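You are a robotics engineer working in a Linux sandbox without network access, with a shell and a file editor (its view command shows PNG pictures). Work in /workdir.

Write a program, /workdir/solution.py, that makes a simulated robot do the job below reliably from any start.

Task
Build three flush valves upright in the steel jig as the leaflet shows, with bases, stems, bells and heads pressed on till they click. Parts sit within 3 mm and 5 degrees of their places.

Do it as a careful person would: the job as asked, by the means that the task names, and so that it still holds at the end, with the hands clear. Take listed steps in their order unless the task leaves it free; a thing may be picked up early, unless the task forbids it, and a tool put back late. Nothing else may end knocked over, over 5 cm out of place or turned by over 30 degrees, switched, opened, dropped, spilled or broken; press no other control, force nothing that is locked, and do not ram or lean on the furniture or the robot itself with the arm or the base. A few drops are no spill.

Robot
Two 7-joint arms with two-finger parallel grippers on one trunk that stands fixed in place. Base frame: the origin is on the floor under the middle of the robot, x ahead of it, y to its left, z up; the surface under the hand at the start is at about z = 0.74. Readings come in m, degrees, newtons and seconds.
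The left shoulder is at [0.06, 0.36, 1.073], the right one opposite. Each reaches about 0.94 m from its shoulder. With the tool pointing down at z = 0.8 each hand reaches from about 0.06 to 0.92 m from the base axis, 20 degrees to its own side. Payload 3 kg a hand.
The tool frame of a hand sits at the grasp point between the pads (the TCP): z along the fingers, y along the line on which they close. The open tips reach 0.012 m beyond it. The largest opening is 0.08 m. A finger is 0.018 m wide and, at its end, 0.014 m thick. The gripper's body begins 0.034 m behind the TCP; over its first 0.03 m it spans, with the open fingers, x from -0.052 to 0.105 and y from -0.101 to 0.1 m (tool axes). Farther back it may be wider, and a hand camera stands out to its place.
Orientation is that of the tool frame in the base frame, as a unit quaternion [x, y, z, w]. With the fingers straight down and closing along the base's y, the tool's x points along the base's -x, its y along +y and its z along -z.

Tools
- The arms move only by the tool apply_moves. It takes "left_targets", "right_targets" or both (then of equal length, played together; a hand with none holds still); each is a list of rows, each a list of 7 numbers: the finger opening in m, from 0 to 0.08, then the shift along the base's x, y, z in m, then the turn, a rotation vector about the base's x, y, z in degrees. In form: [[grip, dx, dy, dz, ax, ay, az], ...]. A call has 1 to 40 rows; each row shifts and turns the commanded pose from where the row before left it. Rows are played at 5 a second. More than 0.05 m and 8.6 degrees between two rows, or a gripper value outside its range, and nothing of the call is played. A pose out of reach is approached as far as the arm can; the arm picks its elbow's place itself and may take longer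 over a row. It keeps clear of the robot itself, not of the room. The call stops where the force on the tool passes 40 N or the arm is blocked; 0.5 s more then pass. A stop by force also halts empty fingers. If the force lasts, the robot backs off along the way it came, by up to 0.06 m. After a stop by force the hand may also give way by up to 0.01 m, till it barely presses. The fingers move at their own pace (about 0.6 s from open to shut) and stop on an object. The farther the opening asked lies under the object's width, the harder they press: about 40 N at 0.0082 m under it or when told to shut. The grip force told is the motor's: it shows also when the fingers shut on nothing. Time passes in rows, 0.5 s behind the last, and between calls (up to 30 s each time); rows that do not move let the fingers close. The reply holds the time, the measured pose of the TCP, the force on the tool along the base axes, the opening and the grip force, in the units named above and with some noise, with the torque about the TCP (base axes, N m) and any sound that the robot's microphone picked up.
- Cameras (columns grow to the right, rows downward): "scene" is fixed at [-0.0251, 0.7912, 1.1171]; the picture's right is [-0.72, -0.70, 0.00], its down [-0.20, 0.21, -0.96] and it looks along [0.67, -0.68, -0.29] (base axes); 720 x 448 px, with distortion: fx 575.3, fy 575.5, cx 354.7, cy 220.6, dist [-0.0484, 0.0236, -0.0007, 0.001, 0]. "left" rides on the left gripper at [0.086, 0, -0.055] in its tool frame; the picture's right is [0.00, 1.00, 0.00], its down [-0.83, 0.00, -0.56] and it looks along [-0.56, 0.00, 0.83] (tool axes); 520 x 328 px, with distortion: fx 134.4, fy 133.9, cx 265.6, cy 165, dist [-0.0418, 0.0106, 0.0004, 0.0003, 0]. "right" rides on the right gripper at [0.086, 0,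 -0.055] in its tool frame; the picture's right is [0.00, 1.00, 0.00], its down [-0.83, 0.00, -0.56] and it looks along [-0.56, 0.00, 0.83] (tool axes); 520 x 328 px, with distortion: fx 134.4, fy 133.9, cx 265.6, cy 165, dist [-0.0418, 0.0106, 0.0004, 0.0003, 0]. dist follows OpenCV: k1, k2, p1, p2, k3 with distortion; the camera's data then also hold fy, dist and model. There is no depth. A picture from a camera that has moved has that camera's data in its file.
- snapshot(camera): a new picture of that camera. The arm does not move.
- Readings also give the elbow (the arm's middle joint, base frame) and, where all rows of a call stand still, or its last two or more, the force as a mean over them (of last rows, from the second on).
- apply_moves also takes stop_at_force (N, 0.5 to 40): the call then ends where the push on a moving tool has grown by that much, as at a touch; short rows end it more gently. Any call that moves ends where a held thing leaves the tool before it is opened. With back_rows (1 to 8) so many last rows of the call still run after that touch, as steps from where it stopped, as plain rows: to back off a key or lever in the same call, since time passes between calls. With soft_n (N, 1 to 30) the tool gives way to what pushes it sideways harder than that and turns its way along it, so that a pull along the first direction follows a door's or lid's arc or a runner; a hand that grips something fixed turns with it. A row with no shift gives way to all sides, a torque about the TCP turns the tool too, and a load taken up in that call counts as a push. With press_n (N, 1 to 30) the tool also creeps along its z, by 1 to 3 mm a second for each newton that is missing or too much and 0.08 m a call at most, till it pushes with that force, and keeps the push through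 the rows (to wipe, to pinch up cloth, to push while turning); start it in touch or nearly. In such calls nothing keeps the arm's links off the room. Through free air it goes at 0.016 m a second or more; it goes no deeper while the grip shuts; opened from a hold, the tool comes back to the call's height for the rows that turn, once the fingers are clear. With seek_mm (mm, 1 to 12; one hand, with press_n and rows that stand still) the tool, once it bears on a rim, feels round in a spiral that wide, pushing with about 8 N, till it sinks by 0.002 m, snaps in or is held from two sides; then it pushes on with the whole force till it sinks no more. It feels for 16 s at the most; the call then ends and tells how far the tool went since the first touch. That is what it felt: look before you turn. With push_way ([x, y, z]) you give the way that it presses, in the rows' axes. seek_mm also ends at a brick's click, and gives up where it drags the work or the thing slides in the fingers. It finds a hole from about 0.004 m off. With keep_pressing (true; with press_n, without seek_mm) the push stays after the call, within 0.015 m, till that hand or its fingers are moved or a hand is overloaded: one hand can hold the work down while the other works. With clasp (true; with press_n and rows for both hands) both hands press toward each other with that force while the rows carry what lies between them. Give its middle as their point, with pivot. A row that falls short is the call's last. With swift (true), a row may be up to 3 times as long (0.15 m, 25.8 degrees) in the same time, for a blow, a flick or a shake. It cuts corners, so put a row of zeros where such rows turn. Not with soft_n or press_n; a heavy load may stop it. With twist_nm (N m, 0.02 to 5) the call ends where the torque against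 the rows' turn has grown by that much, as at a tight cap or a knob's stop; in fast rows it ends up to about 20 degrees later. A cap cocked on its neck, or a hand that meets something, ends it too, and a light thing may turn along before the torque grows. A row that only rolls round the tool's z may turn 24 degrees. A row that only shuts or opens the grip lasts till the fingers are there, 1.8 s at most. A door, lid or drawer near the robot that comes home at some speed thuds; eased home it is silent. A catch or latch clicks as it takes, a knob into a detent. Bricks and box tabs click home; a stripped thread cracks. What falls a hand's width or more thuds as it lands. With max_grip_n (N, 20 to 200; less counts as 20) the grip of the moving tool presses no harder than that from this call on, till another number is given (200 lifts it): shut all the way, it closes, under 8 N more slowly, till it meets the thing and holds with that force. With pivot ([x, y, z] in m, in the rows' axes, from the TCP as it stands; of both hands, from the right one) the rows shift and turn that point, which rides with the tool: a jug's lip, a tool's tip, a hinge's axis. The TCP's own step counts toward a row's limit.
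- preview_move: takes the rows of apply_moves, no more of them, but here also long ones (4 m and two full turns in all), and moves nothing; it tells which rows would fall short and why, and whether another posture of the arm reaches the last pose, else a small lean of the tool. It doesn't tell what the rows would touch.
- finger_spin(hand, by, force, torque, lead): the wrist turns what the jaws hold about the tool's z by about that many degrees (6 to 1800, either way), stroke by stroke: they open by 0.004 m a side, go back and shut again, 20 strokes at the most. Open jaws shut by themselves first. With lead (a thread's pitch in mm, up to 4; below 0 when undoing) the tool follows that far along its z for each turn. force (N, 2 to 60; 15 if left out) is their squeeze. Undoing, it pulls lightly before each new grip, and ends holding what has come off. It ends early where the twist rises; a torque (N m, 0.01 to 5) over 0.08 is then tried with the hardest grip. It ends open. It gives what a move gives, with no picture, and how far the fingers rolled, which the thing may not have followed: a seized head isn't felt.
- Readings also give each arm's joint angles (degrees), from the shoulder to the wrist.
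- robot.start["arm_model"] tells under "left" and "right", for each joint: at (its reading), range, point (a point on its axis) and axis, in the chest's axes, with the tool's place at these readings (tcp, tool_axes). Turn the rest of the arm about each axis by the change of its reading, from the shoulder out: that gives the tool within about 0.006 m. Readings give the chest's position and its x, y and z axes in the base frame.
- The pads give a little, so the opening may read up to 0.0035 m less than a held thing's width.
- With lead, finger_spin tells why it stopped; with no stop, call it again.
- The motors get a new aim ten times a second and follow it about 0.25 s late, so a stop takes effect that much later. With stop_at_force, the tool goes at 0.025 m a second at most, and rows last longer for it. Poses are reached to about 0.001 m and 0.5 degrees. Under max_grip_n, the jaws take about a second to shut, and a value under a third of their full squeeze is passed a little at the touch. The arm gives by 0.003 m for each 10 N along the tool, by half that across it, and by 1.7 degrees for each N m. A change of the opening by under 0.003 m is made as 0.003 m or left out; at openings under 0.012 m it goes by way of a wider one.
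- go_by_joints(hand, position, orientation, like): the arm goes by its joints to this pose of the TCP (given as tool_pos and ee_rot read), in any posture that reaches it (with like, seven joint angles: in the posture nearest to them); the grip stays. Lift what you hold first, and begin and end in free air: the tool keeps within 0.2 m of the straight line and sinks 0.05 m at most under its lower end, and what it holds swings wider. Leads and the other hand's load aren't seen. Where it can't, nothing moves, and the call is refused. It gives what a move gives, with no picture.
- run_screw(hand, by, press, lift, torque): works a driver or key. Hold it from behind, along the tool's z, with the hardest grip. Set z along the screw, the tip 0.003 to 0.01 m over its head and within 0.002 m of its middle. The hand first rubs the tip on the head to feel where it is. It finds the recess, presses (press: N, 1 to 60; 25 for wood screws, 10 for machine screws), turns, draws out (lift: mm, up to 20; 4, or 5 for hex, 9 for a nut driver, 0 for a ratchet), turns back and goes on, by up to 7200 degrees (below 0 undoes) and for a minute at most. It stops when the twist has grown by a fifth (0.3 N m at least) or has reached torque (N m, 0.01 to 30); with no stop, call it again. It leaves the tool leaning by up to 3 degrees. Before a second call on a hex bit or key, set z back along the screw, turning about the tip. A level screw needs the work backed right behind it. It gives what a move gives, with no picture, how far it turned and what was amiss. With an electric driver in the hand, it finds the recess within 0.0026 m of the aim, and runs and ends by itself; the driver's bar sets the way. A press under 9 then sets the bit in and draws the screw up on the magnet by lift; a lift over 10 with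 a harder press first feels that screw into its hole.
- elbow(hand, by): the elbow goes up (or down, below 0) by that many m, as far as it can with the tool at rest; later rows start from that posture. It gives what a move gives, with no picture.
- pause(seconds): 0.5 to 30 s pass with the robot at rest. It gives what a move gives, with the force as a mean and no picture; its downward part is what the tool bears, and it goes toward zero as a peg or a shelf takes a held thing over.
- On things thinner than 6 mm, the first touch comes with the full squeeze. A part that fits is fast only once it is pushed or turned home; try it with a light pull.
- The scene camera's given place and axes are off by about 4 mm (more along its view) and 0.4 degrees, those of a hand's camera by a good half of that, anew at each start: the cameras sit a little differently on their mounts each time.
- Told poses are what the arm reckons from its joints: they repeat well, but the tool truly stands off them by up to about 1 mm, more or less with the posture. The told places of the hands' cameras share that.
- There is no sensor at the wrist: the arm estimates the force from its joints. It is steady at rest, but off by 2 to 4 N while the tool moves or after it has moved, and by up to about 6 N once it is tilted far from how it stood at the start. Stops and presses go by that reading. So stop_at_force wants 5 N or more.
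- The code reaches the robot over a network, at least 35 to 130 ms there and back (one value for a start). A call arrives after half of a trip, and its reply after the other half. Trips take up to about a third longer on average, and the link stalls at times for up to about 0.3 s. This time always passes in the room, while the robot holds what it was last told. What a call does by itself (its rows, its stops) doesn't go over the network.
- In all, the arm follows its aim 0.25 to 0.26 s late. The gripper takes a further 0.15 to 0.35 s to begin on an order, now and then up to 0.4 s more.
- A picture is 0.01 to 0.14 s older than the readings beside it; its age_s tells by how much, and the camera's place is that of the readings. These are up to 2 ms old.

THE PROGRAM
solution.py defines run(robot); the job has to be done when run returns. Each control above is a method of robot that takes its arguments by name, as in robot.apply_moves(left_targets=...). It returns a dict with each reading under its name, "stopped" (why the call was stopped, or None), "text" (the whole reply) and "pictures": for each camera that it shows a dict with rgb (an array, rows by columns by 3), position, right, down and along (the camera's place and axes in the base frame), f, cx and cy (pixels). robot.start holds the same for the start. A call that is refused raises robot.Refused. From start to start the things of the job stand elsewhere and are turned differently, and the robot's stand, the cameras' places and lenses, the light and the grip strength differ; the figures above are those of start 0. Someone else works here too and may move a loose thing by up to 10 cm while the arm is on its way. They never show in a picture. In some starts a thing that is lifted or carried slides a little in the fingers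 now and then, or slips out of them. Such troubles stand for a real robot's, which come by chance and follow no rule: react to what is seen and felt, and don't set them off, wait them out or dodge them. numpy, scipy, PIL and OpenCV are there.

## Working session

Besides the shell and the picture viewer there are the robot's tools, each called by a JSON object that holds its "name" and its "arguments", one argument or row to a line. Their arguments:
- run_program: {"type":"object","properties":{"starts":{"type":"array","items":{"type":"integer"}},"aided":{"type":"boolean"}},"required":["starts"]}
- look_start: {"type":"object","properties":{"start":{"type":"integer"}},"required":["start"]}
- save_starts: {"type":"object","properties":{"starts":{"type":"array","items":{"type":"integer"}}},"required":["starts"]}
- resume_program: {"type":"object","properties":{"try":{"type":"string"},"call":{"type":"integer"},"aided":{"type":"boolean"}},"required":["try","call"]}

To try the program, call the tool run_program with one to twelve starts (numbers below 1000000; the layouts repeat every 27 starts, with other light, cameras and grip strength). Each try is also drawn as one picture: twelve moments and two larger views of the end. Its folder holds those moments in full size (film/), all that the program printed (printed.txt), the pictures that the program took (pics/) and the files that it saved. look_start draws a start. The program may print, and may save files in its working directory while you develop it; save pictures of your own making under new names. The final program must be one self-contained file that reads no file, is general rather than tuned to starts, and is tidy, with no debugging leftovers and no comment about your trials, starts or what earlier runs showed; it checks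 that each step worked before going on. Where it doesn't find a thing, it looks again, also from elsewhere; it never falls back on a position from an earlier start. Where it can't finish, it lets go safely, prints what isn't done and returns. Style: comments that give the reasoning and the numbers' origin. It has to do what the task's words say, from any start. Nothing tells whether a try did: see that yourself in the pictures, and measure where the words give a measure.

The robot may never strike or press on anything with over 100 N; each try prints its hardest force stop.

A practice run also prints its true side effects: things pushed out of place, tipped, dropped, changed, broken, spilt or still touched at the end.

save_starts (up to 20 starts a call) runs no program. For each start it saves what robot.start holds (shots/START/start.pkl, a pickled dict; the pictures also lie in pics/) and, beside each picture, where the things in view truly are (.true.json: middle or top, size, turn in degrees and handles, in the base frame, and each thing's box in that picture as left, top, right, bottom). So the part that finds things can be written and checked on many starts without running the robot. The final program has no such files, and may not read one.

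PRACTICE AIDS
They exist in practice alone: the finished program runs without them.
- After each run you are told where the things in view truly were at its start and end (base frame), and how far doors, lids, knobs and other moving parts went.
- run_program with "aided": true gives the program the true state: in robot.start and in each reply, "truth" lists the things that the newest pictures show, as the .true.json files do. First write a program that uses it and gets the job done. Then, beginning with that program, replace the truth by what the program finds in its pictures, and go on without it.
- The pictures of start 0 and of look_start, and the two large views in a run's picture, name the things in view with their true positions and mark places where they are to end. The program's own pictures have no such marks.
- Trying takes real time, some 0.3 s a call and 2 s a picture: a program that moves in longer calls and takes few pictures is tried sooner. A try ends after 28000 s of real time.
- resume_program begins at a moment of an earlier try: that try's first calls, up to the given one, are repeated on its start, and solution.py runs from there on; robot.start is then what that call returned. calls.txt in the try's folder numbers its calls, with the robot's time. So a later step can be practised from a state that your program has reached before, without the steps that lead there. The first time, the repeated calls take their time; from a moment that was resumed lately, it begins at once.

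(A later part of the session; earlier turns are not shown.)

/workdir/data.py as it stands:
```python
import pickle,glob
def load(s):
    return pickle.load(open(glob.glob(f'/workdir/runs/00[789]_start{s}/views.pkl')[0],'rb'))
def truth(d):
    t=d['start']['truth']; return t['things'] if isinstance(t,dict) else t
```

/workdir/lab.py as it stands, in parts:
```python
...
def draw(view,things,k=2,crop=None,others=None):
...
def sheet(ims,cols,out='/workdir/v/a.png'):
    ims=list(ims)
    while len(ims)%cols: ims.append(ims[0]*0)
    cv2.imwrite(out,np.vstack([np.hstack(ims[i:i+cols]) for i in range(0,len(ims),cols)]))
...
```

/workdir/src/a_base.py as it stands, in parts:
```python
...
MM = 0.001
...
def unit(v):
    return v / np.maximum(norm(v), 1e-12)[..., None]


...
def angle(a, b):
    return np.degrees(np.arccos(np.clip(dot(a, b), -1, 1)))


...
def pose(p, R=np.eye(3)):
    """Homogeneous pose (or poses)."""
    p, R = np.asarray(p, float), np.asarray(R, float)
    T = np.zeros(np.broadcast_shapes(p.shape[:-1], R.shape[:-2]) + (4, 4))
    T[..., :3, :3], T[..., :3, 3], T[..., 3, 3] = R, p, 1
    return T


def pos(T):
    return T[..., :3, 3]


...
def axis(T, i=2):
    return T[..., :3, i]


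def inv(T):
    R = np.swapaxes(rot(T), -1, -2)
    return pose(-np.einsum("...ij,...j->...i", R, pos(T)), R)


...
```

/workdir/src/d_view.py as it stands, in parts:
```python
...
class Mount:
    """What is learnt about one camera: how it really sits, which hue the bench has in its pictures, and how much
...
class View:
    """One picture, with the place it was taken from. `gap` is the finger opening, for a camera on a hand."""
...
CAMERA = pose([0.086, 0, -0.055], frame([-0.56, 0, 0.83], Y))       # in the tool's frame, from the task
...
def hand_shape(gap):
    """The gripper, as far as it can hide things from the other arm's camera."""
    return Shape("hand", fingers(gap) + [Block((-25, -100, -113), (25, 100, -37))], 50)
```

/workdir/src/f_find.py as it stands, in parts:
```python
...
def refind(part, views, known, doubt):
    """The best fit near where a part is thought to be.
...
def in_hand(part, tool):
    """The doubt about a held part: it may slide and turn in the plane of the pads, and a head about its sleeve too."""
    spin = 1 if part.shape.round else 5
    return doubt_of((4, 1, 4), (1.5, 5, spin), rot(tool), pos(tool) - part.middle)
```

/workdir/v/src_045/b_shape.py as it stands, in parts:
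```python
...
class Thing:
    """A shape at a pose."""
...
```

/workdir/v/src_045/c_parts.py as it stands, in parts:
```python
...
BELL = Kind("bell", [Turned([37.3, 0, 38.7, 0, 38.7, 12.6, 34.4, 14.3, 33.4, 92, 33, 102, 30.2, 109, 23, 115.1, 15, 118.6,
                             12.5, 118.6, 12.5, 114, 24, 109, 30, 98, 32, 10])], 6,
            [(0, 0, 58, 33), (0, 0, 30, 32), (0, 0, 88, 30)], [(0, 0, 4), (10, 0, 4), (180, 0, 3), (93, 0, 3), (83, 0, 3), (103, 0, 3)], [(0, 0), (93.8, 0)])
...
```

```bash
cd /workdir && cat src/e_fit.py; grep -n "def refind" -A32 src/f_find.py src/n_scene.py; grep -n "def in_hand" -A10 src/*.py; grep -n "SEATS = " -B6 -A10 src/*.py; cat t56.py
```

```text
# ---------------------------------------------------------------- fitting shapes to pictures

def doubt_of(shifts, turns, axes=np.eye(3), lever=np.zeros(3)):
    """How far a fit may stray, in mm and degrees along these axes, as the stiffness of a spring that holds it.

    The spring acts `lever` away from the thing's middle."""
    frames = block_diag(axes, axes)
    frames[3:, :3] = np.cross(lever, axes.T).T
    return frames @ np.diag(np.r_[np.multiply(shifts, MM), np.radians(turns)] ** -2.0) @ frames.T


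FREE = doubt_of((20, 20, 20), (17, 17, 17))
STANDING = doubt_of((50, 50, 0.01), (0.001, 0.001, 12))


def visible_edges(thing, views, others=(), thin=1):
    """For each view that shows the thing: the view, and the unhidden edge points and tangents in the thing's frame."""
    eyes = np.array([view.eye for view in views])
    points, tangents, normals, faces = thing.shape.outline(thing.local(eyes), [view.focal[0] for view in views], thin)
    for view, p, face in zip(views, points, faces):
        face &= view.project(carry(thing.pose, p))[3]
    which = np.nonzero(faces)
    starts, seen = carry(thing.pose, points[which] + 1.2 * MM * normals[which]), np.ones(len(which[0]), bool)
    for other in [thing] + [o for o in others if o is not thing]:
        seen[seen] = ~other.hides(starts[seen], eyes[which[0][seen]])
    faces[which] = seen
    return [(view, p[f], t[f]) for view, p, t, f in zip(views, points, tangents, faces) if f.sum() > 5]


def fit(things, views, others=(), reaches=(8, 4, 2), doubt=FREE, mounts=(), thin=1, strayed=np.zeros(6)):
    """Move the things (and the cameras on these mounts) till their edges lie on those in the pictures.

    Each stage looks for edges within its reach in mm and takes a few robust Gauss-Newton steps.
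    `strayed` is how far the things begin from where they are expected."""
    count = 6 * (len(things) + len(mounts))
    slot = {id(x): slice(6 * i, 6 * i + 6) for i, x in enumerate([*things, *mounts])}
    stiffness = block_diag(*np.broadcast_to(doubt, (len(things), 6, 6)), *[m.doubt for m in mounts])
    state = np.concatenate([strayed] * len(things) + [m.error - m.expected for m in mounts])
    for reach in reaches:
        edges = [visible_edges(thing, views, others, thin) for thing in things]
        for _ in range(3):
            H, b = stiffness.copy(), -stiffness @ state
            for thing, seen in zip(things, edges):
                for view, points, tangents in seen:
                    points = carry(thing.pose, points)
                    offset, strength, slope, q, width = view.measure(points, tangents @ rot(thing.pose).T, reach * MM)
                    J = np.zeros((len(q), count))
                    g = slope @ rot(view.pose).T
                    J[:, slot[id(thing)]] = np.hstack([g, np.cross(points - thing.middle, g)])
                    if id(view.mount) in slot:
                        J[:, slot[id(view.mount)]] = -np.hstack([slope, np.cross(q, slope)])
                    # An edge is good to half a pixel and the model to 0.7 mm; neighbouring points err alike.
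                    variance = 4 * (0.25 + (0.7 * MM * norm(slope)) ** 2)
                    weight = strength ** 2 / (strength ** 2 + 4) / (1 + (offset / (0.35 * width)) ** 2) ** 2 / variance
                    H += J.T @ (J * weight[:, None])
                    b += J.T @ (weight * offset)
            for thing in things:
                if thing.shape.round:           # the pictures say nothing about a spin about its own axis
                    spin = np.r_[0, 0, 0, axis(thing.pose)]
                    H[slot[id(thing)], slot[id(thing)]] += 1e8 * np.outer(spin, spin)
            step = np.linalg.solve(H, b)
            state += step
            for thing in things:
                thing.pose = about(thing.middle, twist(step[slot[id(thing)]])) @ thing.pose
            for mount in mounts:
                mount.error = mount.expected + state[slot[id(mount)]]
    for thing, seen in zip(things, edges):
        thing.support, thing.seen = support(thing, seen)


def support(thing, edges):
    """The share of a thing's visible edges that the pictures bear out, and how many points that rests on."""
    hits = [np.zeros(0)]
    for view, points, tangents in edges:
        offset, strength, slope, _, _ = view.measure(carry(thing.pose, points), tangents @ rot(thing.pose).T, 2 * MM)
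        hits.append(strength ** 2 / (strength ** 2 + 1.5) * np.exp(-0.5 * offset ** 2 / (0.4 + (0.6 * MM * norm(slope)) ** 2)))
    hits = np.concatenate(hits)
    return hits.sum() / (len(hits) + 10), len(hits)


def scan(shape, poses, views, thin=3):
    """A rough score for each of many poses: how well the shape's outline agrees with the pictures' edges."""
    total, count = np.zeros(len(poses)), np.full(len(poses), 30.0)
    batch = 30000 * thin // (len(shape.edges) + len(shape.flanks))
    for view, i in itertools.product(views, range(0, len(poses), batch)):
        T = poses[i:i + batch]
        points, tangents, _, faces = shape.outline(carry(inv(T), view.eye[None])[:, 0], view.focal[0], thin)
        which = np.nonzero(faces)
        q, pixels, index, shown = view.project(carry(T, points)[which])
        n = view.across(q, pixels, (tangents @ np.swapaxes(rot(T), 1, 2))[which])
        total[i:i + batch] += np.bincount(which[0], dot(view.rough_edges[index], doubled(n)) * shown, len(T))
        count[i:i + batch] += np.bincount(which[0], shown, len(T))
    return total / count
src/f_find.py:199:def refind(part, views, known, doubt):
src/f_find.py-200-    """The best fit near where a part is thought to be.
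src/f_find.py-201-
src/f_find.py-202-    Mostly it has not moved, so the first try is held close. But one bar of a loop or one rim is easily taken for the
src/f_find.py-203-    next, so more tries start from the best of many poses that the doubt allows; they must be clearly better to win."""
src/f_find.py-204-    kind = part.shape
src/f_find.py-205-    jolts = np.random.default_rng(0).multivariate_normal(np.zeros(6), 2 * np.linalg.inv(doubt), 3000)
src/f_find.py-206-    jolts[:, 3:] -= kind.round * np.outer(jolts[:, 3:] @ axis(part.pose), axis(part.pose))
src/f_find.py-207-    poses = about(part.middle, twist(jolts)) @ part.pose
src/f_find.py-208-    tries = [Thing(kind, T) for T in [part.pose, part.pose, *distinct(kind, poses[np.argsort(-scan(kind, poses, views))], 4, 0.003)]]
src/f_find.py-209-    for thing in tries:
src/f_find.py-210-        strayed = np.r_[thing.middle - part.middle, rotvec(rot(thing.pose) @ rot(part.pose).T)]
src/f_find.py-211-        fit([thing], views, known, (5, 4, 3, 2, 2), doubt * (16 if thing is tries[0] else 1), strayed=strayed)
src/f_find.py-212-    best = max(tries, key=lambda thing: thing.support - 0.05 * (thing is not tries[0]) - min(0.04, 4 * apart(kind, thing.pose, part.pose)))
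src/f_find.py-213-    note("tries", best, tries)
src/f_find.py-214-    return best
src/f_find.py-215-
src/f_find.py-216-
src/f_find.py-217-def level(part):
src/f_find.py-218-    """A round part that rests nearly upright stands on its flat foot, which is surer than any fit of its tilt."""
src/f_find.py-219-    if part.shape.round and angle(axis(part.pose), Z) < (5 if part.shape in (WASHER, SEAL) else 3):
src/f_find.py-220-        part.pose = pose(part.middle - part.shape.middle)
src/f_find.py-221-    return part
src/f_find.py-222-
src/f_find.py-223-
src/f_find.py-224-def at_rest(part):
src/f_find.py-225-    """The doubt about a part on the bench: it may have shifted and turned, but hardly risen or tipped."""
src/f_find.py-226-    tip = 0.2 if angle(axis(part.pose), Z) < 0.5 and part.shape.round else 2
src/f_find.py-227-    return doubt_of((5, 5, 1.5), np.degrees(np.array([tip, tip, 7]) * MM / part.shape.radius))
src/f_find.py-228-
src/f_find.py-229-
src/f_find.py-230-def in_hand(part, tool):
src/f_find.py-231-    """The doubt about a held part: it may slide and turn in the plane of the pads, and a head about its sleeve too."""
--
src/n_scene.py:148:    def refind_jig(self, views):
src/n_scene.py-149-        """The jig has likenesses a centimetre aside and a socket farther on, so better pictures get a new search, not just
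src/n_scene.py-150-        a finer fit. Tells whether it shows clearly: in its true place half of its edges or more do, beside it under a third."""
src/n_scene.py-151-        jig = find_furniture(JIG, pos(self.jig.pose), 0.12, [-4, 0, 4], nearest(views, self.jig.middle, 6) or views, self.loose)
src/n_scene.py-152-        if clear := jig.support > 0.4:
src/n_scene.py-153-            self.jig.pose, self.world.wall = jig.pose, pos(jig.pose)[0] + 0.46
src/n_scene.py-154-        return clear
src/n_scene.py-155-
src/n_scene.py-156-    def survey(self):
src/n_scene.py-157-        """Find the jig, the furniture and all parts, and learn how the hands' cameras sit."""
src/n_scene.py-158-        world, views, close = self.world, {}, []
src/n_scene.py-159-        world.floor = 1.01                      # nothing is known yet: stay above the leaflet and a standing stem
src/n_scene.py-160-        self.jig = self.find_jig()
src/n_scene.py-161-        middle = pos(self.jig.pose)
src/n_scene.py-162-        world.things.append(self.jig)
src/n_scene.py-163-        world.wall = middle[0] + 0.46
src/n_scene.py-164-        for arm in self.arms:
src/n_scene.py-165-            views[arm] = list(self.looks(arm, [(middle + [x, y, 0], yaw) for x, y, yaw in SURVEY[arm.side]], 1.05))
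src/n_scene.py-166-            arm.mount.align(views[arm], arm.pads)
src/n_scene.py-167-            self.refind_jig(views[arm])
src/n_scene.py-168-            fit([self.jig], views[arm], (), (6, 4, 3), STANDING, [arm.mount])
src/n_scene.py-169-            middle = pos(self.jig.pose)
src/n_scene.py-170-            for shape, at in FURNITURE[arm.side]:
src/n_scene.py-171-                world.things.append(find_furniture(shape, middle[:2] + at, 0.05, [-4, 0, 4], nearest(views[arm], middle + [*at, 0], 5), world.things))
src/n_scene.py-172-            spots = self.spots(middle + [0.1, 0.35 * arm.sign, 0], 0.45)
src/n_scene.py-173-            for kind in (BASE, SEAL, WASHER) if arm.side == "left" else (BELL, STEM, HEAD):
src/n_scene.py-174-                for part in find_parts(kind, 3, spots, views[arm], world.things):
src/n_scene.py-175-                    self.add(part)
src/n_scene.py-176-            self.follow_up(next(t for t in world.things if t.shape is FURNITURE[arm.side][0][0]), views[arm])
src/n_scene.py-177-            arm.mount.clarity = np.median([0.6] + [part.support for part in self.loose[-9:]])
src/n_scene.py-178-        world.things.append(Thing(CLOTH, next(t.pose for t in world.things if t.shape is TRAY)))
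src/n_scene.py-179-        world.floor = TABLE
src/n_scene.py-180-        for yaws, height in ((-90, 10, 60), 0.91), ((-40, 35, 100), 0.88):
src/f_find.py:230:def in_hand(part, tool):
src/f_find.py-231-    """The doubt about a held part: it may slide and turn in the plane of the pads, and a head about its sleeve too."""
src/f_find.py-232-    spin = 1 if part.shape.round else 5
src/f_find.py-233-    return doubt_of((4, 1, 4), (1.5, 5, spin), rot(tool), pos(tool) - part.middle)
src/n_scene.py-1-# ---------------------------------------------------------------- knowing the bench
src/n_scene.py-2-
src/n_scene.py-3-# For each kind, in mm: the height of its foot above the bench when home; how far above that it is let go, since the
src/n_scene.py-4-# fingers reach no deeper; where on the way down it first meets its seat; where its push fit begins; and the squeeze.
src/n_scene.py-5-Seat = namedtuple("Seat", "height drop entry fit squeeze")
src/n_scene.py:6:SEATS = {kind: Seat(*np.array(numbers) * MM) for kind, numbers in {
src/n_scene.py-7-    WASHER: (58, 7, 7, 0, 3), BASE: (15.5, 0, 50, 5, 20), SEAL: (70, 35, 35, 0, 3),
src/n_scene.py-8-    STEM: (69, 0, 6, 6, 20), BELL: (91, 0, 218, 12, 20), HEAD: (279.5, 0, 29, 19, 20)}.items()}
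src/n_scene.py-9-UNDER = {SEAL: BASE, STEM: BASE, BELL: STEM, HEAD: STEM}        # what a part goes into or onto, if not the jig
src/n_scene.py-10-
src/n_scene.py-11-# Survey poses: x and y from the jig, yaw of the hand. Differing yaws let the fit tell a camera's own error from the scene.
src/n_scene.py-12-SURVEY = {"right": [(-0.2, -0.35, 0), (0, -0.55, 0), (0.15, -0.52, 90), (0.22, -0.33, 90), (0.22, -0.33, 170), (-0.05, -0.3, 60),
src/n_scene.py-13-                    (0.02, -0.32, 0), (0.2, -0.42, 0), (0.15, -0.25, -60), (-0.1, -0.15, -90), (0.02, -0.1, 0)],
src/n_scene.py-14-          "left": [(-0.08, 0.34, 0), (0.1, 0.34, 0), (0.05, 0.25, -90), (0.05, 0.2, 30), (-0.05, 0.05, 0)]}
src/n_scene.py-15-FURNITURE = {"right": [(RIGHT_MAT, (-0.018, -0.32)), (LEAFLET, (0.165, 0)), (TRAY, (0.222, -0.66))], "left": [(LEFT_MAT, (-0.021, 0.32))]}
src/n_scene.py-16-SEARCH = [(x, y, 0) for x in (-0.05, 0.25) for y in (0, -0.3, 0.3, -0.6, 0.6)]      # from the jig; they cover the bench
from t54 import *
for run in sys.argv[1:]:
    st=int(run.split('start')[1]); t=time.time()
    try: b=replay(run,st); b.survey()
    except Trouble as e: print(run,e); continue
    ref=loadworld(st%27)[1]
    print(run[5:],'jig %.2f'%b.jig.support,(pos(b.jig.pose)-pos(ref[0].pose))[:2]*1e3,len(b.loose),'min %.2f'%min(t.support for t in b.loose),'off',[(t.shape.name,int(d*1e3)) for t in b.loose if (d:=min(apart(t.shape,t.pose,r.pose) for r in ref if r.shape is t.shape))>.005],'%d s'%(time.time()-t),flush=True)
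```

```bash
cd /workdir && cat src/d_view.py | head -90; cat src/g_grasp.py; cat lab.py
```

```text
# ---------------------------------------------------------------- pictures

class Mount:
    """What is learnt about one camera: how it really sits, which hue the bench has in its pictures, and how much
    support a true part gets in them."""

    def __init__(self, mm, degrees):
        self.doubt = doubt_of((mm, mm, 2 * mm), [degrees] * 3)
        self.expected = self.error = np.zeros(6)
        self.bench, self.clarity = [], 0.6

    def loosened(self):
        """A copy that may shift by what one arm's reckoning differs from the other's."""
        other = copy.copy(self)
        other.expected, other.doubt = self.error, doubt_of([1.5] * 3, [0.1] * 3)
        return other

    def align(self, views, pads):
        """The dark pads stand still in all pictures of an open hand. How far they show from where they should,
        at `pads` in the camera's frame, tells how the camera sits to the fingers."""
        grey, pixels = np.median([view.rgb.mean(2) for view in views], 0), views[0].lens(pads)
        found = pixels.copy()
        for u, _ in itertools.product(found, range(3)):
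            column, row = np.round(u).astype(int) - [19, 22]
            window = grey[row:row + 45, column:column + 39]
            dark, light = np.percentile(window, [10, 60])
            weight = np.clip((light - window) / (light - dark) * 2.5 - 0.75, 0, 1)
            blobs = ndimage.label(weight > 0)[0]
            weight *= blobs == np.argmax(np.bincount(blobs.ravel(), weight.ravel()))
            u[:] = np.add(ndimage.center_of_mass(weight)[::-1], [column, row])
        J = np.column_stack([(views[0].lens(carry(inv(twist(d)), pads)) - pixels).ravel() for d in np.eye(6) * 1e-4]) / 1e-4
        self.doubt = self.doubt + J.T @ J / 0.25 ** 2           # a blob's middle is good to a quarter of a pixel
        self.expected = self.error = np.linalg.solve(self.doubt, J.T @ (found - pixels).ravel() / 0.25 ** 2)


class View:
    """One picture, with the place it was taken from. `gap` is the finger opening, for a camera on a hand."""

    def __init__(self, picture, mount, gap=None):
        self.mount = mount
        axes = np.array([picture[k] for k in ("right", "down", "along")]).T
        self.told = pose(picture["position"], Rotation.from_matrix(axes).as_matrix())
        self.focal = np.array([picture["f"], picture.get("fy", picture["f"])])
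        self.centre = np.array([picture["cx"], picture["cy"]])
        self.dist = picture.get("dist", np.zeros(5))
        self.rgb = np.asarray(picture["rgb"])
        self.open = np.zeros(self.rgb.shape[:2], np.uint8)
        self.open[3:-3, 3:-3] = 1
        if gap is not None:
            self.blank_hand(gap)
        # This mix of the colours ignores shade, is the same for the green bench and the blue mats, and 0.12 higher for grey.
        self.hue = np.log(cv2.GaussianBlur(self.rgb.astype(np.float32), (0, 0), 0.8) + 4) @ np.float32([0.95, -0.63, -0.32])
        green = (self.rgb[::4, ::4] @ [-1.0, 2.0, -1.0])[self.open[::4, ::4] > 0]
        mount.bench.append(np.median(self.hue[::4, ::4][self.open[::4, ::4] > 0][green >= np.percentile(green, 92)]))

    def blank_hand(self, gap):
        """Leave out the palm, which fills the picture's lower edge, and the fingers."""
        self.open[int(self.centre[1] + 0.72 * self.focal[1]):] = 0
        for block in fingers(gap):
            hull = cv2.convexHull(self.lens(carry(inv(CAMERA), block.corners)).astype(np.int32))
            cv2.fillConvexPoly(self.open, hull, 0)
            cv2.polylines(self.open, [hull], True, 0, 9)

    @property
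    def pose(self):
        return self.told @ twist(self.mount.error)

    @property
    def eye(self):
        return pos(self.pose)

    def lens(self, q):
        """Pixels of points given in the camera's frame."""
        depth = np.maximum(q[..., 2], 1e-3)
        x, y = q[..., 0] / depth, q[..., 1] / depth
        k1, k2, p1, p2, k3 = self.dist
        r = np.minimum(x * x + y * y, 6)
        g = 1 + r * (k1 + r * (k2 + r * k3))
        return np.stack([x * g + 2 * p1 * x * y + p2 * (r + 2 * x * x), y * g + 2 * p2 * x * y + p1 * (r + 2 * y * y)], -1) * self.focal + self.centre

    def project(self, points):
        """Points in the camera's frame, their pixels, the flat index of these, and whether the picture shows them."""
        T = self.pose
        q = (points - pos(T)) @ rot(T)
        pixels = self.lens(q)
        rows, columns = self.open.shape
        index = (np.clip(pixels[..., 1], 0, rows - 1) + 0.5).astype(int) * columns + (np.clip(pixels[..., 0], 0, columns - 1) + 0.5).astype(int)
        return q, pixels, index, (q[..., 2] > 0.02) & (self.open.ravel()[index] > 0)

    def across(self, q, pixels, tangents):
# ---------------------------------------------------------------- the hand and its grasps

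def balls(xs, ys, zs, radius):
    return [(*centre, radius) for centre in itertools.product(xs, ys, zs)]


# The gripper without its fingers as balls (x, y, z, radius in mm, tool axes): palm, sides, camera, its strut, wrist.
PALM = np.array(balls((-11, 11), np.linspace(-93, 93, 15), [-44], 8) + balls([0], np.linspace(-79, 79, 9), [-60], 22)
                + balls([0], np.linspace(-76, 76, 7), [-86], 27) + balls((-13, 13), (-95, 95), (-60, -80, -100), 9)
                + balls([-36], [0], (-61, -73), 18) + [(94, 0, -68, 20), (75, 0, -82, 13), (57, 0, -91, 12), (40, 0, -97, 12)]
                + [(0, -95, -120, 16), (0, 58, -133, 34)] + balls([0], [0], (-130, -165, -200), 48)) * MM
FINGER = np.array(balls((-4.5, 4.5), (4.5, 9.5), (7.5, -3), 4.5) + [(0, 13, -15, 10), (0, 15, -28, 12)]) * MM
PALM_GAP = 3 * MM                               # kept between the gripper's body and anything else


def hand_balls(gap):
    """The whole gripper at an opening, or at each of many."""
    finger = FINGER + np.multiply.outer(gap, [0, 0.5, 0, 0])[..., None, :]
    palm = np.broadcast_to(PALM + [0, 0, 0, PALM_GAP], np.shape(gap) + PALM.shape)
    return np.concatenate([palm, finger, finger * [1, -1, 1, 1]], -2)


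def moved(T, spheres):
    """Balls carried by poses."""
    centres = carry(T, spheres[..., :3])
    return np.concatenate([centres, np.broadcast_to(spheres[..., 3:], centres.shape[:-1] + (1,))], -1)


def grasp(width, height, pitch, cost, short=0, spin=0, x=0, play=18, roll=0):
    """The tool in a part's frame. Pitch 0 comes from the top; above 0 the camera is on the side of the foot.

    The TCP stays `short` mm before the point (x, 0, height), so that the palm clears a thick part."""
    R = turn(Z, spin) @ turn(Y, -pitch) @ DOWN @ turn(Z, roll)
    return pose((np.array([x, 0, height]) - short * R[:, 2]) * MM, R), width * MM, cost, min((width + play) * MM, OPEN)


def both(*pitches):
    return sorted({sign * pitch for pitch in pitches for sign in (-1, 1)})


def grasp_table(kind, grasps):
    """Those of the grasps that keep the palm off the part itself."""
    T, width, cost, opening = map(np.array, zip(*grasps))
    palm = moved(T, PALM)
    free = (kind.distance(palm[..., :3], True) - palm[..., 3]).min(1) > 2 * MM
    return SimpleNamespace(pose=T[free], width=width[free], cost=cost[free], opening=opening[free])


GRASPS = {kind: grasp_table(kind, grasps) for kind, grasps in {
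    # Flat parts are pinched by the rim with the very tips, so that they can be let go close above their seats.
    # The slanting grasps are for one that leans on something; those above 0 show it to the camera nearly edge-on.
    WASHER: [grasp(64, 13, 0, 0)] + [grasp(64, 3, p, 1 + abs(p) / 50 + 3 * (p > 0), 8) for p in both(20, 40, 60)],
    SEAL: [grasp(58, 10.5, 0, 0), grasp(58, 12.7, 0, 1)] + [grasp(58, 2, p, 1 + abs(p) / 50 + 3 * (p > 0), 8) for p in both(20, 40, 60)],
    # A base is held by its top ring, the fingers against the flange; by its tail or its cage's edge only to lay it elsewhere.
    BASE: [grasp(67, 89, 0, 0)] + [grasp(67, 85, p, 2, 4) for p in both(90)] + [grasp(67, 85, p, 2.5, 7) for p in both(78)]
          + [grasp(46, 22, p, 4) for p in both(75, 90, 105, 120, 140, 160)] + [grasp(32, 67, 90, 5, 37, roll=roll) for roll in (-90, 90)],
    STEM: [grasp(24, 214, 0, 0.2)]
          + [grasp(24, h, p, 0.3 + abs(h - 115) / 130 + short / 12, short) for h in range(102, 230, 18) for short in (1, 6)
             for p in both(30, 45, 60, 75, 90, 105, 120, 135)]
          + [grasp(54, h, p, 0.3 + (short - 2) / 8, short) for h in (44, 58, 72) for short in (2, 8) for p in both(45, 60, 75, 90, 105, 120, 135)]
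          + [grasp(61, 56, 90, 2, 27, play=14, roll=roll) for roll in (-90, 90)],       # by the float's end faces, to fetch it from afar
    BELL: [grasp(67, 94, p, abs(p) / 100) for p in both(0, 20, 40)]
          + [grasp(67, h, p, abs(h - 75) / 100, 6) for h in (45, 60, 75, 88) for p in both(60, 67, 75, 82, 90, 105, 120)],
    # A head is held by its sleeve beside the loop; one that lies on its side, across sleeve and loop or by its ends.
    HEAD: [grasp(31, h, p, abs(p) / 60 + abs(s) / 60 + (h - 17) / 6, 0, s + flip)
           for h in (17, 22) for p in both(0, 20, 40) for s in both(0, 30) for flip in (0, 180)]
          + [grasp(62, 15, p, 2, short, s, 16) for p in both(45, 60, 75, 90) for s in both(74, 106) for short in (3.5, 6)]
          + [grasp(28, 15, 90, 3, 1, s, roll=roll) for s in both(74, 106) for roll in (-90, 90)],
}.items()}


class World:
    """Everything that a hand must keep clear of."""

    def __init__(self):
        self.things, self.arms, self.floor, self.wall = [Thing(BODY, pose(TABLE * Z))], [], TABLE, np.inf
        self.shunned = []                       # tool poses that led to trouble

    def without(self, *things):
        other = copy.copy(self)
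        other.things = [thing for thing in self.things if thing not in things]
        return other

    def including(self, *things):
        other = copy.copy(self)
        other.things = self.things + list(things)
        return other

    def clearance(self, spheres, own=None):
        """Least distance of each set of balls (..., n, 4) from the bench, the wall, the things and the other arm."""
        points, radii = spheres[..., :3].reshape(-1, 3), spheres[..., 3].ravel()
        d = np.minimum(points[:, 2] - self.floor, self.wall - points[:, 0])
        squares = dot(points, points)
        bodies = [(t.middle, t.shape.radius, t) for t in self.things] + [(*arm.bounds(), arm) for arm in self.arms if arm is not own]
        for middle, radius, body in bodies:
            near = np.flatnonzero(squares - points @ (2 * middle) + middle @ middle < (radius + radii + 0.04) ** 2)
            if len(near):
                d[near] = np.minimum(d[near], body.distance(points[near], radii[near] + 0.04))
        return np.minimum((d - radii).reshape(spheres.shape[:-1]).min(-1), 0.04)
import glob,time,pickle,sys
for f in sorted(glob.glob('/workdir/src/*.py')): exec(compile(open(f).read(),f,'exec'))
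import data
np.set_printoptions(precision=4,suppress=True,linewidth=200)
def loadviews(s):
    d=data.load(s); M={'left':Mount(2.5,.3),'right':Mount(2.5,.3),'scene':Mount(5,.45)}
    V=[View(c,M[c['hand']],.08) for c in d['views']]
    for v,c in zip(V,d['views']): v.hand=c['hand']
    sc=View(d['start']['pictures']['scene'],M['scene']); sc.hand='scene'
    return d,M,V,sc
def draw(view,things,k=2,crop=None,others=None):
    im=cv2.resize(view.rgb[:,:,::-1],None,fx=k,fy=k,interpolation=cv2.INTER_CUBIC)
    for t in things:
        for v,p,tg in visible_edges(t,[view],things if others is None else others):
            P=carry(t.pose,p);o,s,*_=view.measure(P,tg@rot(t.pose).T,2*MM)
            for u,oo,ss in zip(view.project(P)[1],o,s):
                c=(0,255,0) if abs(oo)<.7 and ss>1.2 else (0,0,255)
                cv2.circle(im,tuple(np.round(((u+.5)*k-.5)*16).astype(int)),int(8*k/2),c,-1,cv2.LINE_AA,4)
    if crop is not None:
        u=(view.project(crop[0][None])[1][0]*k).astype(int);w=crop[1]
        im=cv2.copyMakeBorder(im,w,w,w,w,cv2.BORDER_CONSTANT);u=np.clip(u,0,[im.shape[1]-2*w,im.shape[0]-2*w]);im=im[u[1]:u[1]+2*w,u[0]:u[0]+2*w]
    return im
def sheet(ims,cols,out='/workdir/v/a.png'):
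    ims=list(ims)
    while len(ims)%cols: ims.append(ims[0]*0)
    cv2.imwrite(out,np.vstack([np.hstack(ims[i:i+cols]) for i in range(0,len(ims),cols)]))
def alltruth(d):
    out=[]
    for t in [d['start']['truth']]+[c['truth'] for c in d['views']]:
        t=t['things'] if isinstance(t,dict) else t
        for x in t:
            if not any(x['name']==y['name'] and norm(np.subtract(x['centre'],y['centre']))<.008 for y in out): out.append(x)
    return out
def furnish(d,M,V):
    for h in('left','right'):
        st=d['start']; v0=View(st['pictures'][h],M[h],.08); T=pose(st[h+'_tool_pos'],Rotation.from_quat(st[h+'_ee_rot']).as_matrix())
        M[h].doubt=Mount(1.5,.2).doubt; M[h].align([v for v in V if v.hand==h],carry(inv(v0.told)@T,PADS))
    jig=find_furniture(JIG,d['J'],.02,[0],[V[3],V[14],V[25],V[26]])
    fit([jig],V[14:21]+V[25:],doubt=STANDING,mounts=[M['left'],M['right']],reaches=(6,4,3,2,2));J=pos(jig.pose)
    R,L=V[:16],V[21:27];K=[jig]
    for sh,at,vs in((LEFT_MAT,(-.016,.32,0),L[:4]),(RIGHT_MAT,(-.018,-.32,0),[V[i] for i in(1,4,11,12)]),(LEAFLET,(.165,0,0),[V[i] for i in(3,7,10,13,23,25)]),(TRAY,(.222,-.66,0),[V[i] for i in(5,6,8,9,10,11)])):
        K.append(find_furniture(sh,J+at,.04,[-4,0,4],vs,K))
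    return J,K,R,L
SHAPES={k.name:k for k in (*KINDS,JIG,LEFT_MAT,RIGHT_MAT,LEAFLET,TRAY)}
def loadworld(s,M=None):
    w=pickle.load(open(f'/workdir/v/w{s}.pkl','rb'))
    if M:
        for k in M: M[k].error=w['err'][k]
    return w['J'],[Thing(SHAPES[n],T) for n,T in w['things']]
def topmap(K,extra=(),k=330,label=''):
    im=np.full((int(.86*k),int(.92*k),3),40,np.uint8); J=pos(K[0].pose)
    px=lambda p:np.c_[(J[1]+.2-p[:,1])*k,(J[0]+.52-p[:,0])*k].astype(np.int32)
    for t in sorted(K,key=lambda t:(isinstance(t.shape,Kind),t.middle[2])):
        col={'stem':(0,200,255),'bell':(255,255,255),'head':(255,100,255)}.get(t.shape.name,(110,110,110))
        if t.shape is STEM and t.pose[2,2]>.3: col=(0,0,255)
        if t.shape is BELL and t.pose[2,2]>.8: col=(255,200,100)
        pts=np.concatenate([e[0][None] for p in t.shape.pieces for e in p.edges(.003)]+[np.linspace([0,0,0],[0,0,t.shape.high[2]],60)])
        for u in px(carry(t.pose,pts)): cv2.circle(im,tuple(u),0,col)
    a=np.radians(np.arange(-90,90)); 
    for r in (.8,.89): cv2.polylines(im,[px(np.c_[.06+r*np.cos(a),-.36+r*np.sin(a)])],False,(0,120,0))
    for p,c in extra:
        for u in px(p): cv2.circle(im,tuple(u),0,c)
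    cv2.putText(im,label,(2,14),0,.5,(0,255,0)); return im
# ---- loader for the run pickles
SHAPES.update(robot=BODY,cloth=CLOTH)
def _view(v,mounts):
    key=v['error'].tobytes()
    if key not in mounts:
        m=Mount(1.5,.2); m.error=m.expected=v['error']; m.bench=[v['bench']]; mounts[key]=m
    w=View.__new__(View); w.mount=mounts[key]; w.told,w.focal,w.centre,w.dist=v['told'],v['focal'],v['centre'],v['dist']
    w.rgb=cv2.imdecode(v['png'],1); w.open=np.unpackbits(v['open'])[:w.rgb.shape[0]*w.rgb.shape[1]].reshape(w.rgb.shape[:2])
    w.hue=np.log(cv2.GaussianBlur(w.rgb.astype(np.float32),(0,0),.8)+4)@np.float32([.95,-.63,-.32]); return w
def loadstate(run,start,n):
    f='/workdir/runs/%03d_start%d/'%(run,start)+(n if isinstance(n,str) else 's%03d.pkl'%n)
    d=pickle.load(open(f,'rb')); mounts={}
    s=SimpleNamespace(**d); TH=lambda l:[Thing(SHAPES[n],T) for n,T in l]
    s.world,s.things=TH(d['world']),TH(d['things']); s.views=[_view(v,mounts) for v in d['views']]
    s.loose=[t for t in s.world if any(n==t.shape.name and np.allclose(T,t.pose) for n,T in d['loose'])]
    if s.things:
        p=s.things[0]; s.known=[t for t in s.world if not(t.shape is p.shape and norm(t.middle-p.middle)<.02)]
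        s.holder=next((a for a in s.arms.values() if a['held']),None)
        if s.holder: s.known.append(Thing(hand_shape(s.holder['gap']),s.holder['pose']))
    return s
def terr(s,t):
    c=[x for x in s.truth if t.shape.name in x['name']]
    if not c: return np.full(3,np.nan)
    x=min(c,key=lambda x:norm(t.middle-x['centre'])); return (t.middle-x['centre'])*1e3 if norm(t.middle-x['centre'])<.1 else np.full(3,np.nan)
class FakeRobot:
    class Refused(Exception): pass
    def __init__(s,start): s.start=pickle.load(open('/workdir/shots/%d/start.pkl'%(start%27),'rb'))
def loadbench(s,start):
    b=Bench(FakeRobot(start)); b.world.things=s.world; b.loose=s.loose; b.jig=next(t for t in s.world if t.shape is JIG); b.world.wall=b.jig.pose[0,3]+.46
    for a in b.arms:
        d=s.arms[a.side]; a.q,a.pose,a.gap=d['q'],d['pose'],d['gap']
        if d['held']: a.held=SimpleNamespace(shape=SHAPES[d['held'][0]],pose=d['held'][1],width=a.gap,opening=.08,firm=True)
        a.body=np.vstack([a.links(a.q[None])[0],moved(a.pose,a.load())])
    return b
def note(*a): pass
```

```bash
cd /workdir && export OMP_NUM_THREADS=1 OPENBLAS_NUM_THREADS=1 && cat > t59.py <<'E'
from lab import *
import json
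def load(run,n,gap,m):
    p=f'runs/{run}/pics/{n}'; c=json.load(open(p+'.json')); c['rgb']=cv2.imread(p+'.png')[:,:,::-1].copy()
    v=View(c,m,gap); return v,v.told@inv(CAMERA)
if __name__=='__main__':
  ims=[]
  for n in ('752_right','756_right','760_right'):
    m=Mount(1.5,.2); v,T=load('057_start258',n,.065,m)
    print(n,pos(T),axis(T))
    hand=Thing(hand_shape(.065),T)
    for h in (89.5,108):
        p=Thing(BELL,pose(pos(T)+.006*unit(axis(T)*[1,1,0])-h*MM*Z))
        for w in (1,3,8):
            t=time.time();r=refind(p,[v],[hand],in_hand(p,T)/w**2)
            print(h,w,'h %.1f'%((pos(T)-pos(r.pose))[2]*1e3),'tilt %.1f'%angle(axis(r.pose),Z),'sup %.2f'%r.support,r.seen,'%.1fs'%(time.time()-t))
            if w==1: ims.append(draw(v,[r],3,(pos(T),190),[r,hand]))
  sheet(ims,6)
E
python t59.py
```

```text
752_right [ 0.7157 -0.1682  0.8546] [ 0.4953  0.8568 -0.1437]
89.5 1 h 90.3 tilt 0.5 sup 0.44 56 0.2s
89.5 3 h 90.1 tilt 0.7 sup 0.43 57 0.2s
89.5 8 h 90.5 tilt 0.5 sup 0.46 53 0.2s
108 1 h 105.4 tilt 0.1 sup 0.75 51 0.2s
108 3 h 105.5 tilt 0.1 sup 0.71 51 0.2s
108 8 h 105.4 tilt 0.1 sup 0.73 52 0.2s
756_right [ 0.7383 -0.0552  1.1524] [ 0.1776  0.9731 -0.1468]
89.5 1 h 96.6 tilt 3.9 sup 0.43 39 0.2s
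89.5 3 h 89.0 tilt 1.9 sup 0.40 55 0.2s
89.5 8 h 88.9 tilt 1.4 sup 0.34 54 0.2s
108 1 h 105.5 tilt 0.3 sup 0.66 52 0.2s
108 3 h 105.7 tilt 0.2 sup 0.63 54 0.2s
108 8 h 105.5 tilt 0.5 sup 0.66 52 0.2s
760_right [ 0.7385 -0.0558  1.13  ] [ 0.1688  0.9746 -0.1471]
89.5 1 h 96.4 tilt 4.0 sup 0.41 40 0.2s
89.5 3 h 84.0 tilt 23.6 sup 0.45 104 0.2s
89.5 8 h 91.8 tilt 0.4 sup 0.36 53 0.2s
108 1 h 105.6 tilt 0.3 sup 0.69 52 0.2s
108 3 h 105.7 tilt 0.2 sup 0.67 53 0.2s
108 8 h 105.5 tilt 0.3 sup 0.70 52 0.2s
```

View /workdir/v/a.png

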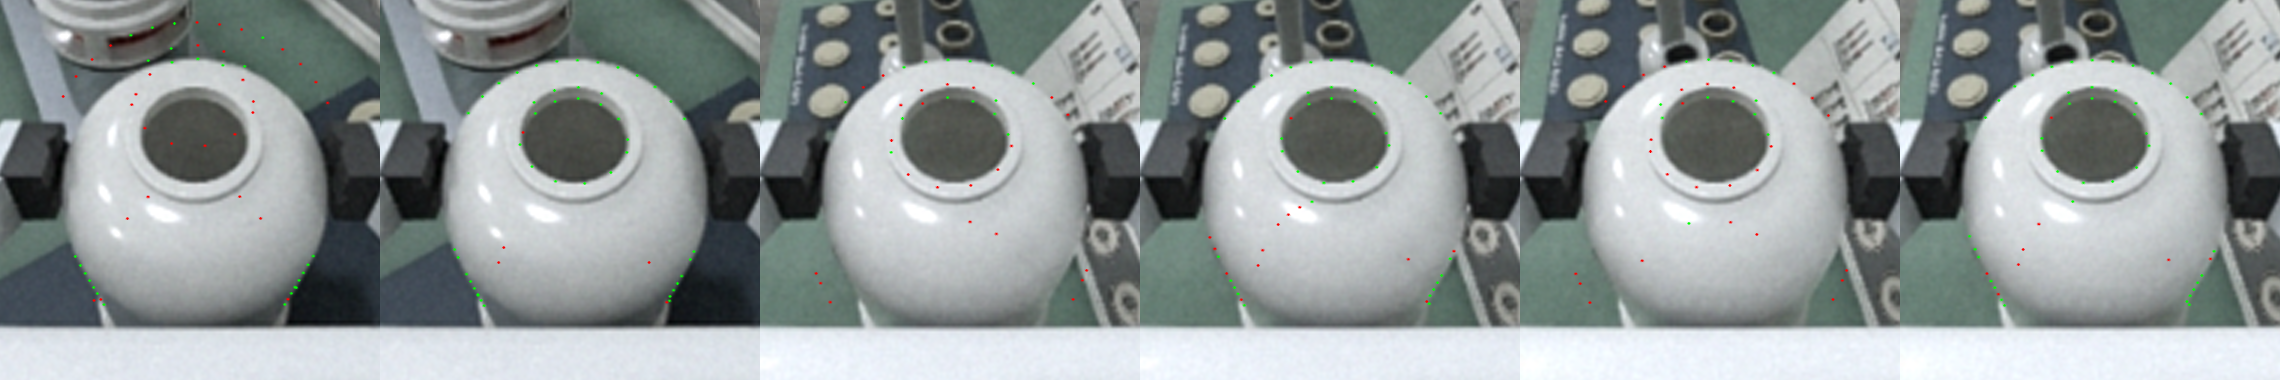

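```bash
cd /workdir; cat devtail.py | head -90; for r in runs/04[1-8]* runs/056*; do echo -n "$(basename $r):$(ls $r | grep -c '^s[0-9]*.pkl') "; done; grep " held " runs/056_start125/log.txt | head -8
```

```text
import time, pickle
np.set_printoptions(precision=1,suppress=True,linewidth=220)
DEV=SimpleNamespace(t0=time.time(),n=0,truth=[],clock=0,log=open('log.txt','w'),calls=0,reply={},tries='',bench=None)
_run=run
_bi=Bench.__init__
def _binit(self,robot): _bi(self,robot); DEV.bench=self
Bench.__init__=_binit
def run(robot):
    def wrap(name):
        f=getattr(robot,name)
        def g(**k):
            DEV.calls+=1
            try: r=f(**k)
            except robot.Refused as e: DEV.calls-=1; note('REFUSED',name,str(e)[:100],np.array(k.get('position',0))*1e3,np.array(k.get('like',0))); raise
            t=r.get('truth')
            if t: DEV.truth=t['things'] if isinstance(t,dict) else t
            if name!='snapshot': DEV.reply=r; DEV.clock=r.get('clock',0)
            h=[x for x in r['text'].split('\n') if 'heard' in x]
            if h: note('HEARD',name[:5],h[0][6:])
            if r['stopped'] and 'changed by as much' not in r['stopped']: note('STOPPED',name,r['stopped'][:200])
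            return r
        setattr(robot,name,g)
    for n in('snapshot','apply_moves','go_by_joints','pause'): wrap(n)
    DEV.robot=robot
    try: _run(robot)
    except Exception:
        import traceback; print(traceback.format_exc()[-700:]); note('CRASH',traceback.format_exc())
    note('end','real %d s'%(time.time()-DEV.t0),'cpu %d'%time.process_time(),mem())
def terr(t):
    c=[x for x in DEV.truth if t.shape.name in x['name']]
    if not c: return ''
    x=min(c,key=lambda x:norm(t.middle-x['centre'])); return 'err%s/%d'%((t.middle-x['centre'])*1e3,x['tilt']) if norm(t.middle-x['centre'])<.1 else ''
def draw(view,things,k=1.5):
    im=cv2.resize(view.rgb[:,:,::-1],None,fx=k,fy=k,interpolation=cv2.INTER_CUBIC)
    for t in things:
        for v,p,tg in visible_edges(t,[view],things+[a.hand for a in DEV.bench.arms if a.held]):
            P=carry(t.pose,p);o,s,*_=view.measure(P,tg@rot(t.pose).T,2*MM)
            for u,oo,ss in zip(view.project(P)[1],o,s):
                cv2.circle(im,tuple(np.round(((u+.5)*k-.5)*16).astype(int)),12,(0,255,0) if abs(oo)<1 and ss>1.2 else (0,0,255),-1,cv2.LINE_AA,4)
    return im
def state(views=(),things=(),**more):
    b=DEV.bench; T=lambda t:(t.shape.name,t.pose)
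    return dict(world=[T(t) for t in b.world.things],loose=[T(t) for t in b.loose],things=[T(t) for t in things],truth=DEV.truth,call=DEV.calls,
      arms={a.side:dict(q=a.q,pose=a.pose,gap=a.gap,held=a.held and T(a.held),error=a.mount.error,expected=a.mount.expected,doubt=a.mount.doubt,bench=np.median(a.mount.bench)) for a in b.arms},
      views=[dict(told=v.told,focal=v.focal,centre=v.centre,dist=v.dist,png=cv2.imencode('.png',v.rgb)[1],open=np.packbits(v.open),error=v.mount.error,bench=np.median(v.mount.bench)) for v in views],**more)
def save(tag,views,things,show=-1,**more):
    DEV.n+=1; cv2.imwrite('d%03d_%s.jpg'%(DEV.n,tag),draw(views[show],things)); pickle.dump(state(views,things,**more),open('s%03d.pkl'%DEV.n,'wb')); return '#%d'%DEV.n
def delta(A,B,R=np.eye(3)): return np.r_[(pos(A)-pos(B))@R*1e3,np.degrees(rotvec(rot(A)@rot(B).T))@R]
def gd(h):
    T=inv(h.grip); return '%s h%d p%d%s'%(h.arm.side,T[2,3]*1e3,-np.sign(T[2,0]+1e-9)*angle(-Z,axis(T)),'E'*int(abs(T[2,1])>.5))
def sup(t): return 'sup %.2f/%d'%(t.support,t.seen)
def unspun(t,ref): return pose(pos(t.pose),frame(axis(t.pose),axis(ref,0))) if t.shape.round else t.pose
def note(tag,*a):
    if tag=='survey':
        b=a[0]; out=[(t.shape.name,round(float(t.support),2)) for t in b.loose if t.support<.5],len(b.loose),mem(),'jig',pos(b.jig.pose)[:2]*1e3,*[(x.mount.error-x.mount.expected)*[1e3,1e3,1e3,57,57,57] for x in b.arms]
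    elif tag=='plan':
        p,arr=a; pickle.dump(state(),open('plan%04d.pkl'%DEV.calls,'wb'))
        out=('none',) if p is None else ('-----',p.part.shape.name,gd(p.pick),'cost %.1f'%p.cost,'' if arr else 'ASIDE to %s'%(p.place.part.middle[:2]*1e3),p.part.middle*1e3,'call %d real %d s'%(DEV.calls,time.time()-DEV.t0))
    elif tag=='seen':
        job,part,views,planned,latest,count=a
        out=save(tag,views,[part],prior=planned),part.shape.name,'sup %.2f %.2f/%d'%(part.support,latest,count),delta(unspun(part,planned),planned),terr(part),DEV.tries
    elif tag=='grip':
        arm,part,T=a; out='gap %.1f'%(arm.gap*1e3),arm.squeeze,delta(arm.pose,T),arm.force
    elif tag=='tries':
        best,t=a
        alt=[x for x in t if apart(x.shape,x.pose,best.pose)>.002 and (x is t[0] or x.support>best.support-.04)]
        DEV.tries='L '*(best is not t[0])+' '.join('%s%.2f@%d'%('*'*(x is t[0]),x.support,apart(x.shape,x.pose,best.pose)*1e3) for x in alt[:3]); return
    elif tag=='held':
        arm,part,views=a; out=save(tag,views,[part],prior=arm.part.pose),part.shape.name,sup(part),delta(inv(arm.pose)@unspun(part,arm.part.pose),arm.held.pose),terr(part),DEV.tries,'W'*(len(views)-1)
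    elif tag=='sight':
        arm,seen,part,views,shift=a; out=sup(seen),shift[:2]*1e3,terr(seen),'| held',delta(inv(arm.pose)@part.pose,arm.held.pose),terr(part),*[(v.mount.error-v.mount.expected)[:3]*1e3 for v in views[1:]]
    elif tag in('above','touch','press'):
        arm,seat=a; P=arm.pose@arm.held.pose; out=arm.held.shape.name,(pos(P)-pos(seat))*1e3,'F',arm.force,'STOP' if DEV.reply['stopped'] else ''
    elif tag=='placed':
        arm,part,views,seat=a; out=save(tag,views,[part],prior=seat),part.shape.name,sup(part),delta(unspun(part,seat),seat),terr(part)
    elif tag=='inspect':
        part,views,off=a; out=save(tag,views,[part]),part.shape.name,sup(part),off*1e3,'tilt %.1f'%angle(axis(part.pose),Z),terr(part)
    elif tag=='head':
        part,views,seat=a; out=save(tag,views,[part]),sup(part),delta(part.pose,seat),terr(part),DEV.tries
    elif tag=='post':
        arm,h=a; out=('parked',) if arm.parked else ('dist %d'%(norm(pos(arm.pose@CAMERA)-pos(h.part.pose))*1e3),'along %.2f'%dot(unit(pos(arm.pose@CAMERA)-pos(h.part.pose)),axis(h.pose,1)))
    elif tag=='furniture':
        t,probe=a; out=t.shape.name,sup(probe),delta(probe.pose,t.pose)[[0,1,5]]
    elif tag=='check':
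        part,probe,views=a
        if probe.support>.5 and apart(part.shape,part.pose,probe.pose)<.003: return
        out=part.shape.name,sup(probe),'moved %.1f'%(apart(part.shape,part.pose,probe.pose)*1e3),terr(probe)
    elif tag=='found':
        part,=a; out=part.shape.name,sup(part),part.middle*1e3,'tilt %d'%angle(axis(part.pose),Z),terr(part)
041_start122:107 041_start123:110 041_start124:101 041_start125:126 041_start126:113 041_start145:97 042_start127:174 042_start128:141 042_start129:147 042_start130:117 043_start128:0 044_start128:0 045_start133:138 045_start134:170 045_start151:137 045_start152:265 046_start162:0 046_start163:0 046_start164:120 046_start165:0 046_start166:103 046_start167:0 046_start168:0 046_start169:0 046_start170:0 046_start171:112 046_start173:112 046_start174:0 047_start189:103 047_start190:122 047_start192:109 047_start194:264 047_start195:104 047_start196:109 048_start224:108 048_start228:109 048_start229:74 048_start232:122 048_start235:111 048_start236:109 048_start237:106 048_start238:106 048_start239:109 048_start240:123 048_start241:54 048_start242:122 056_start125:115 056_start239:131 056_start248:107 056_start256:113 169 held #3 washer sup 0.65/68 [-0.2  0.1 -0.3 -0.  -0.  -0. ] err[ 1.4  0.7 -0.6]/0  
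173 held #4 washer sup 0.70/68 [ 0.   0.1 -0.1 -0.  -0.  -0. ] err[2.2 0.3 0. ]/0  
177 held #5 washer sup 0.62/68 [ 0.2  0.1  0.  -0.  -0.1 -0. ] err[ 2.4  0.5 -0.3]/0  
177 sight sup 0.68/142 [1.2 0.2]  | held [ 0.4  0.3 -0.3 -0.2  0.1 -0. ] err[ 2.   0.5 -0. ]/0
216 held #9 washer sup 0.53/67 [-1.1  0.  -0.1 -0.7  3.9  0. ] err[ 1.2  0.9 -0. ]/0 L *0.33@3 
220 held #10 washer sup 0.62/68 [-0.   0.4  0.2 -1.   0.5  0.1] err[ 1.7  0.4 -0.5]/6 L  
224 held #11 washer sup 0.57/68 [-0.1  0.  -0.1 -0.1 -0.1  0. ] err[2.  0.1 0. ]/2  
224 sight sup 0.50/196 [-0.  0.]  | held [ 0.1  0.1 -0.2 -0.8 -0.1  0.1] err[1.8 0.2 0.2]/2
```

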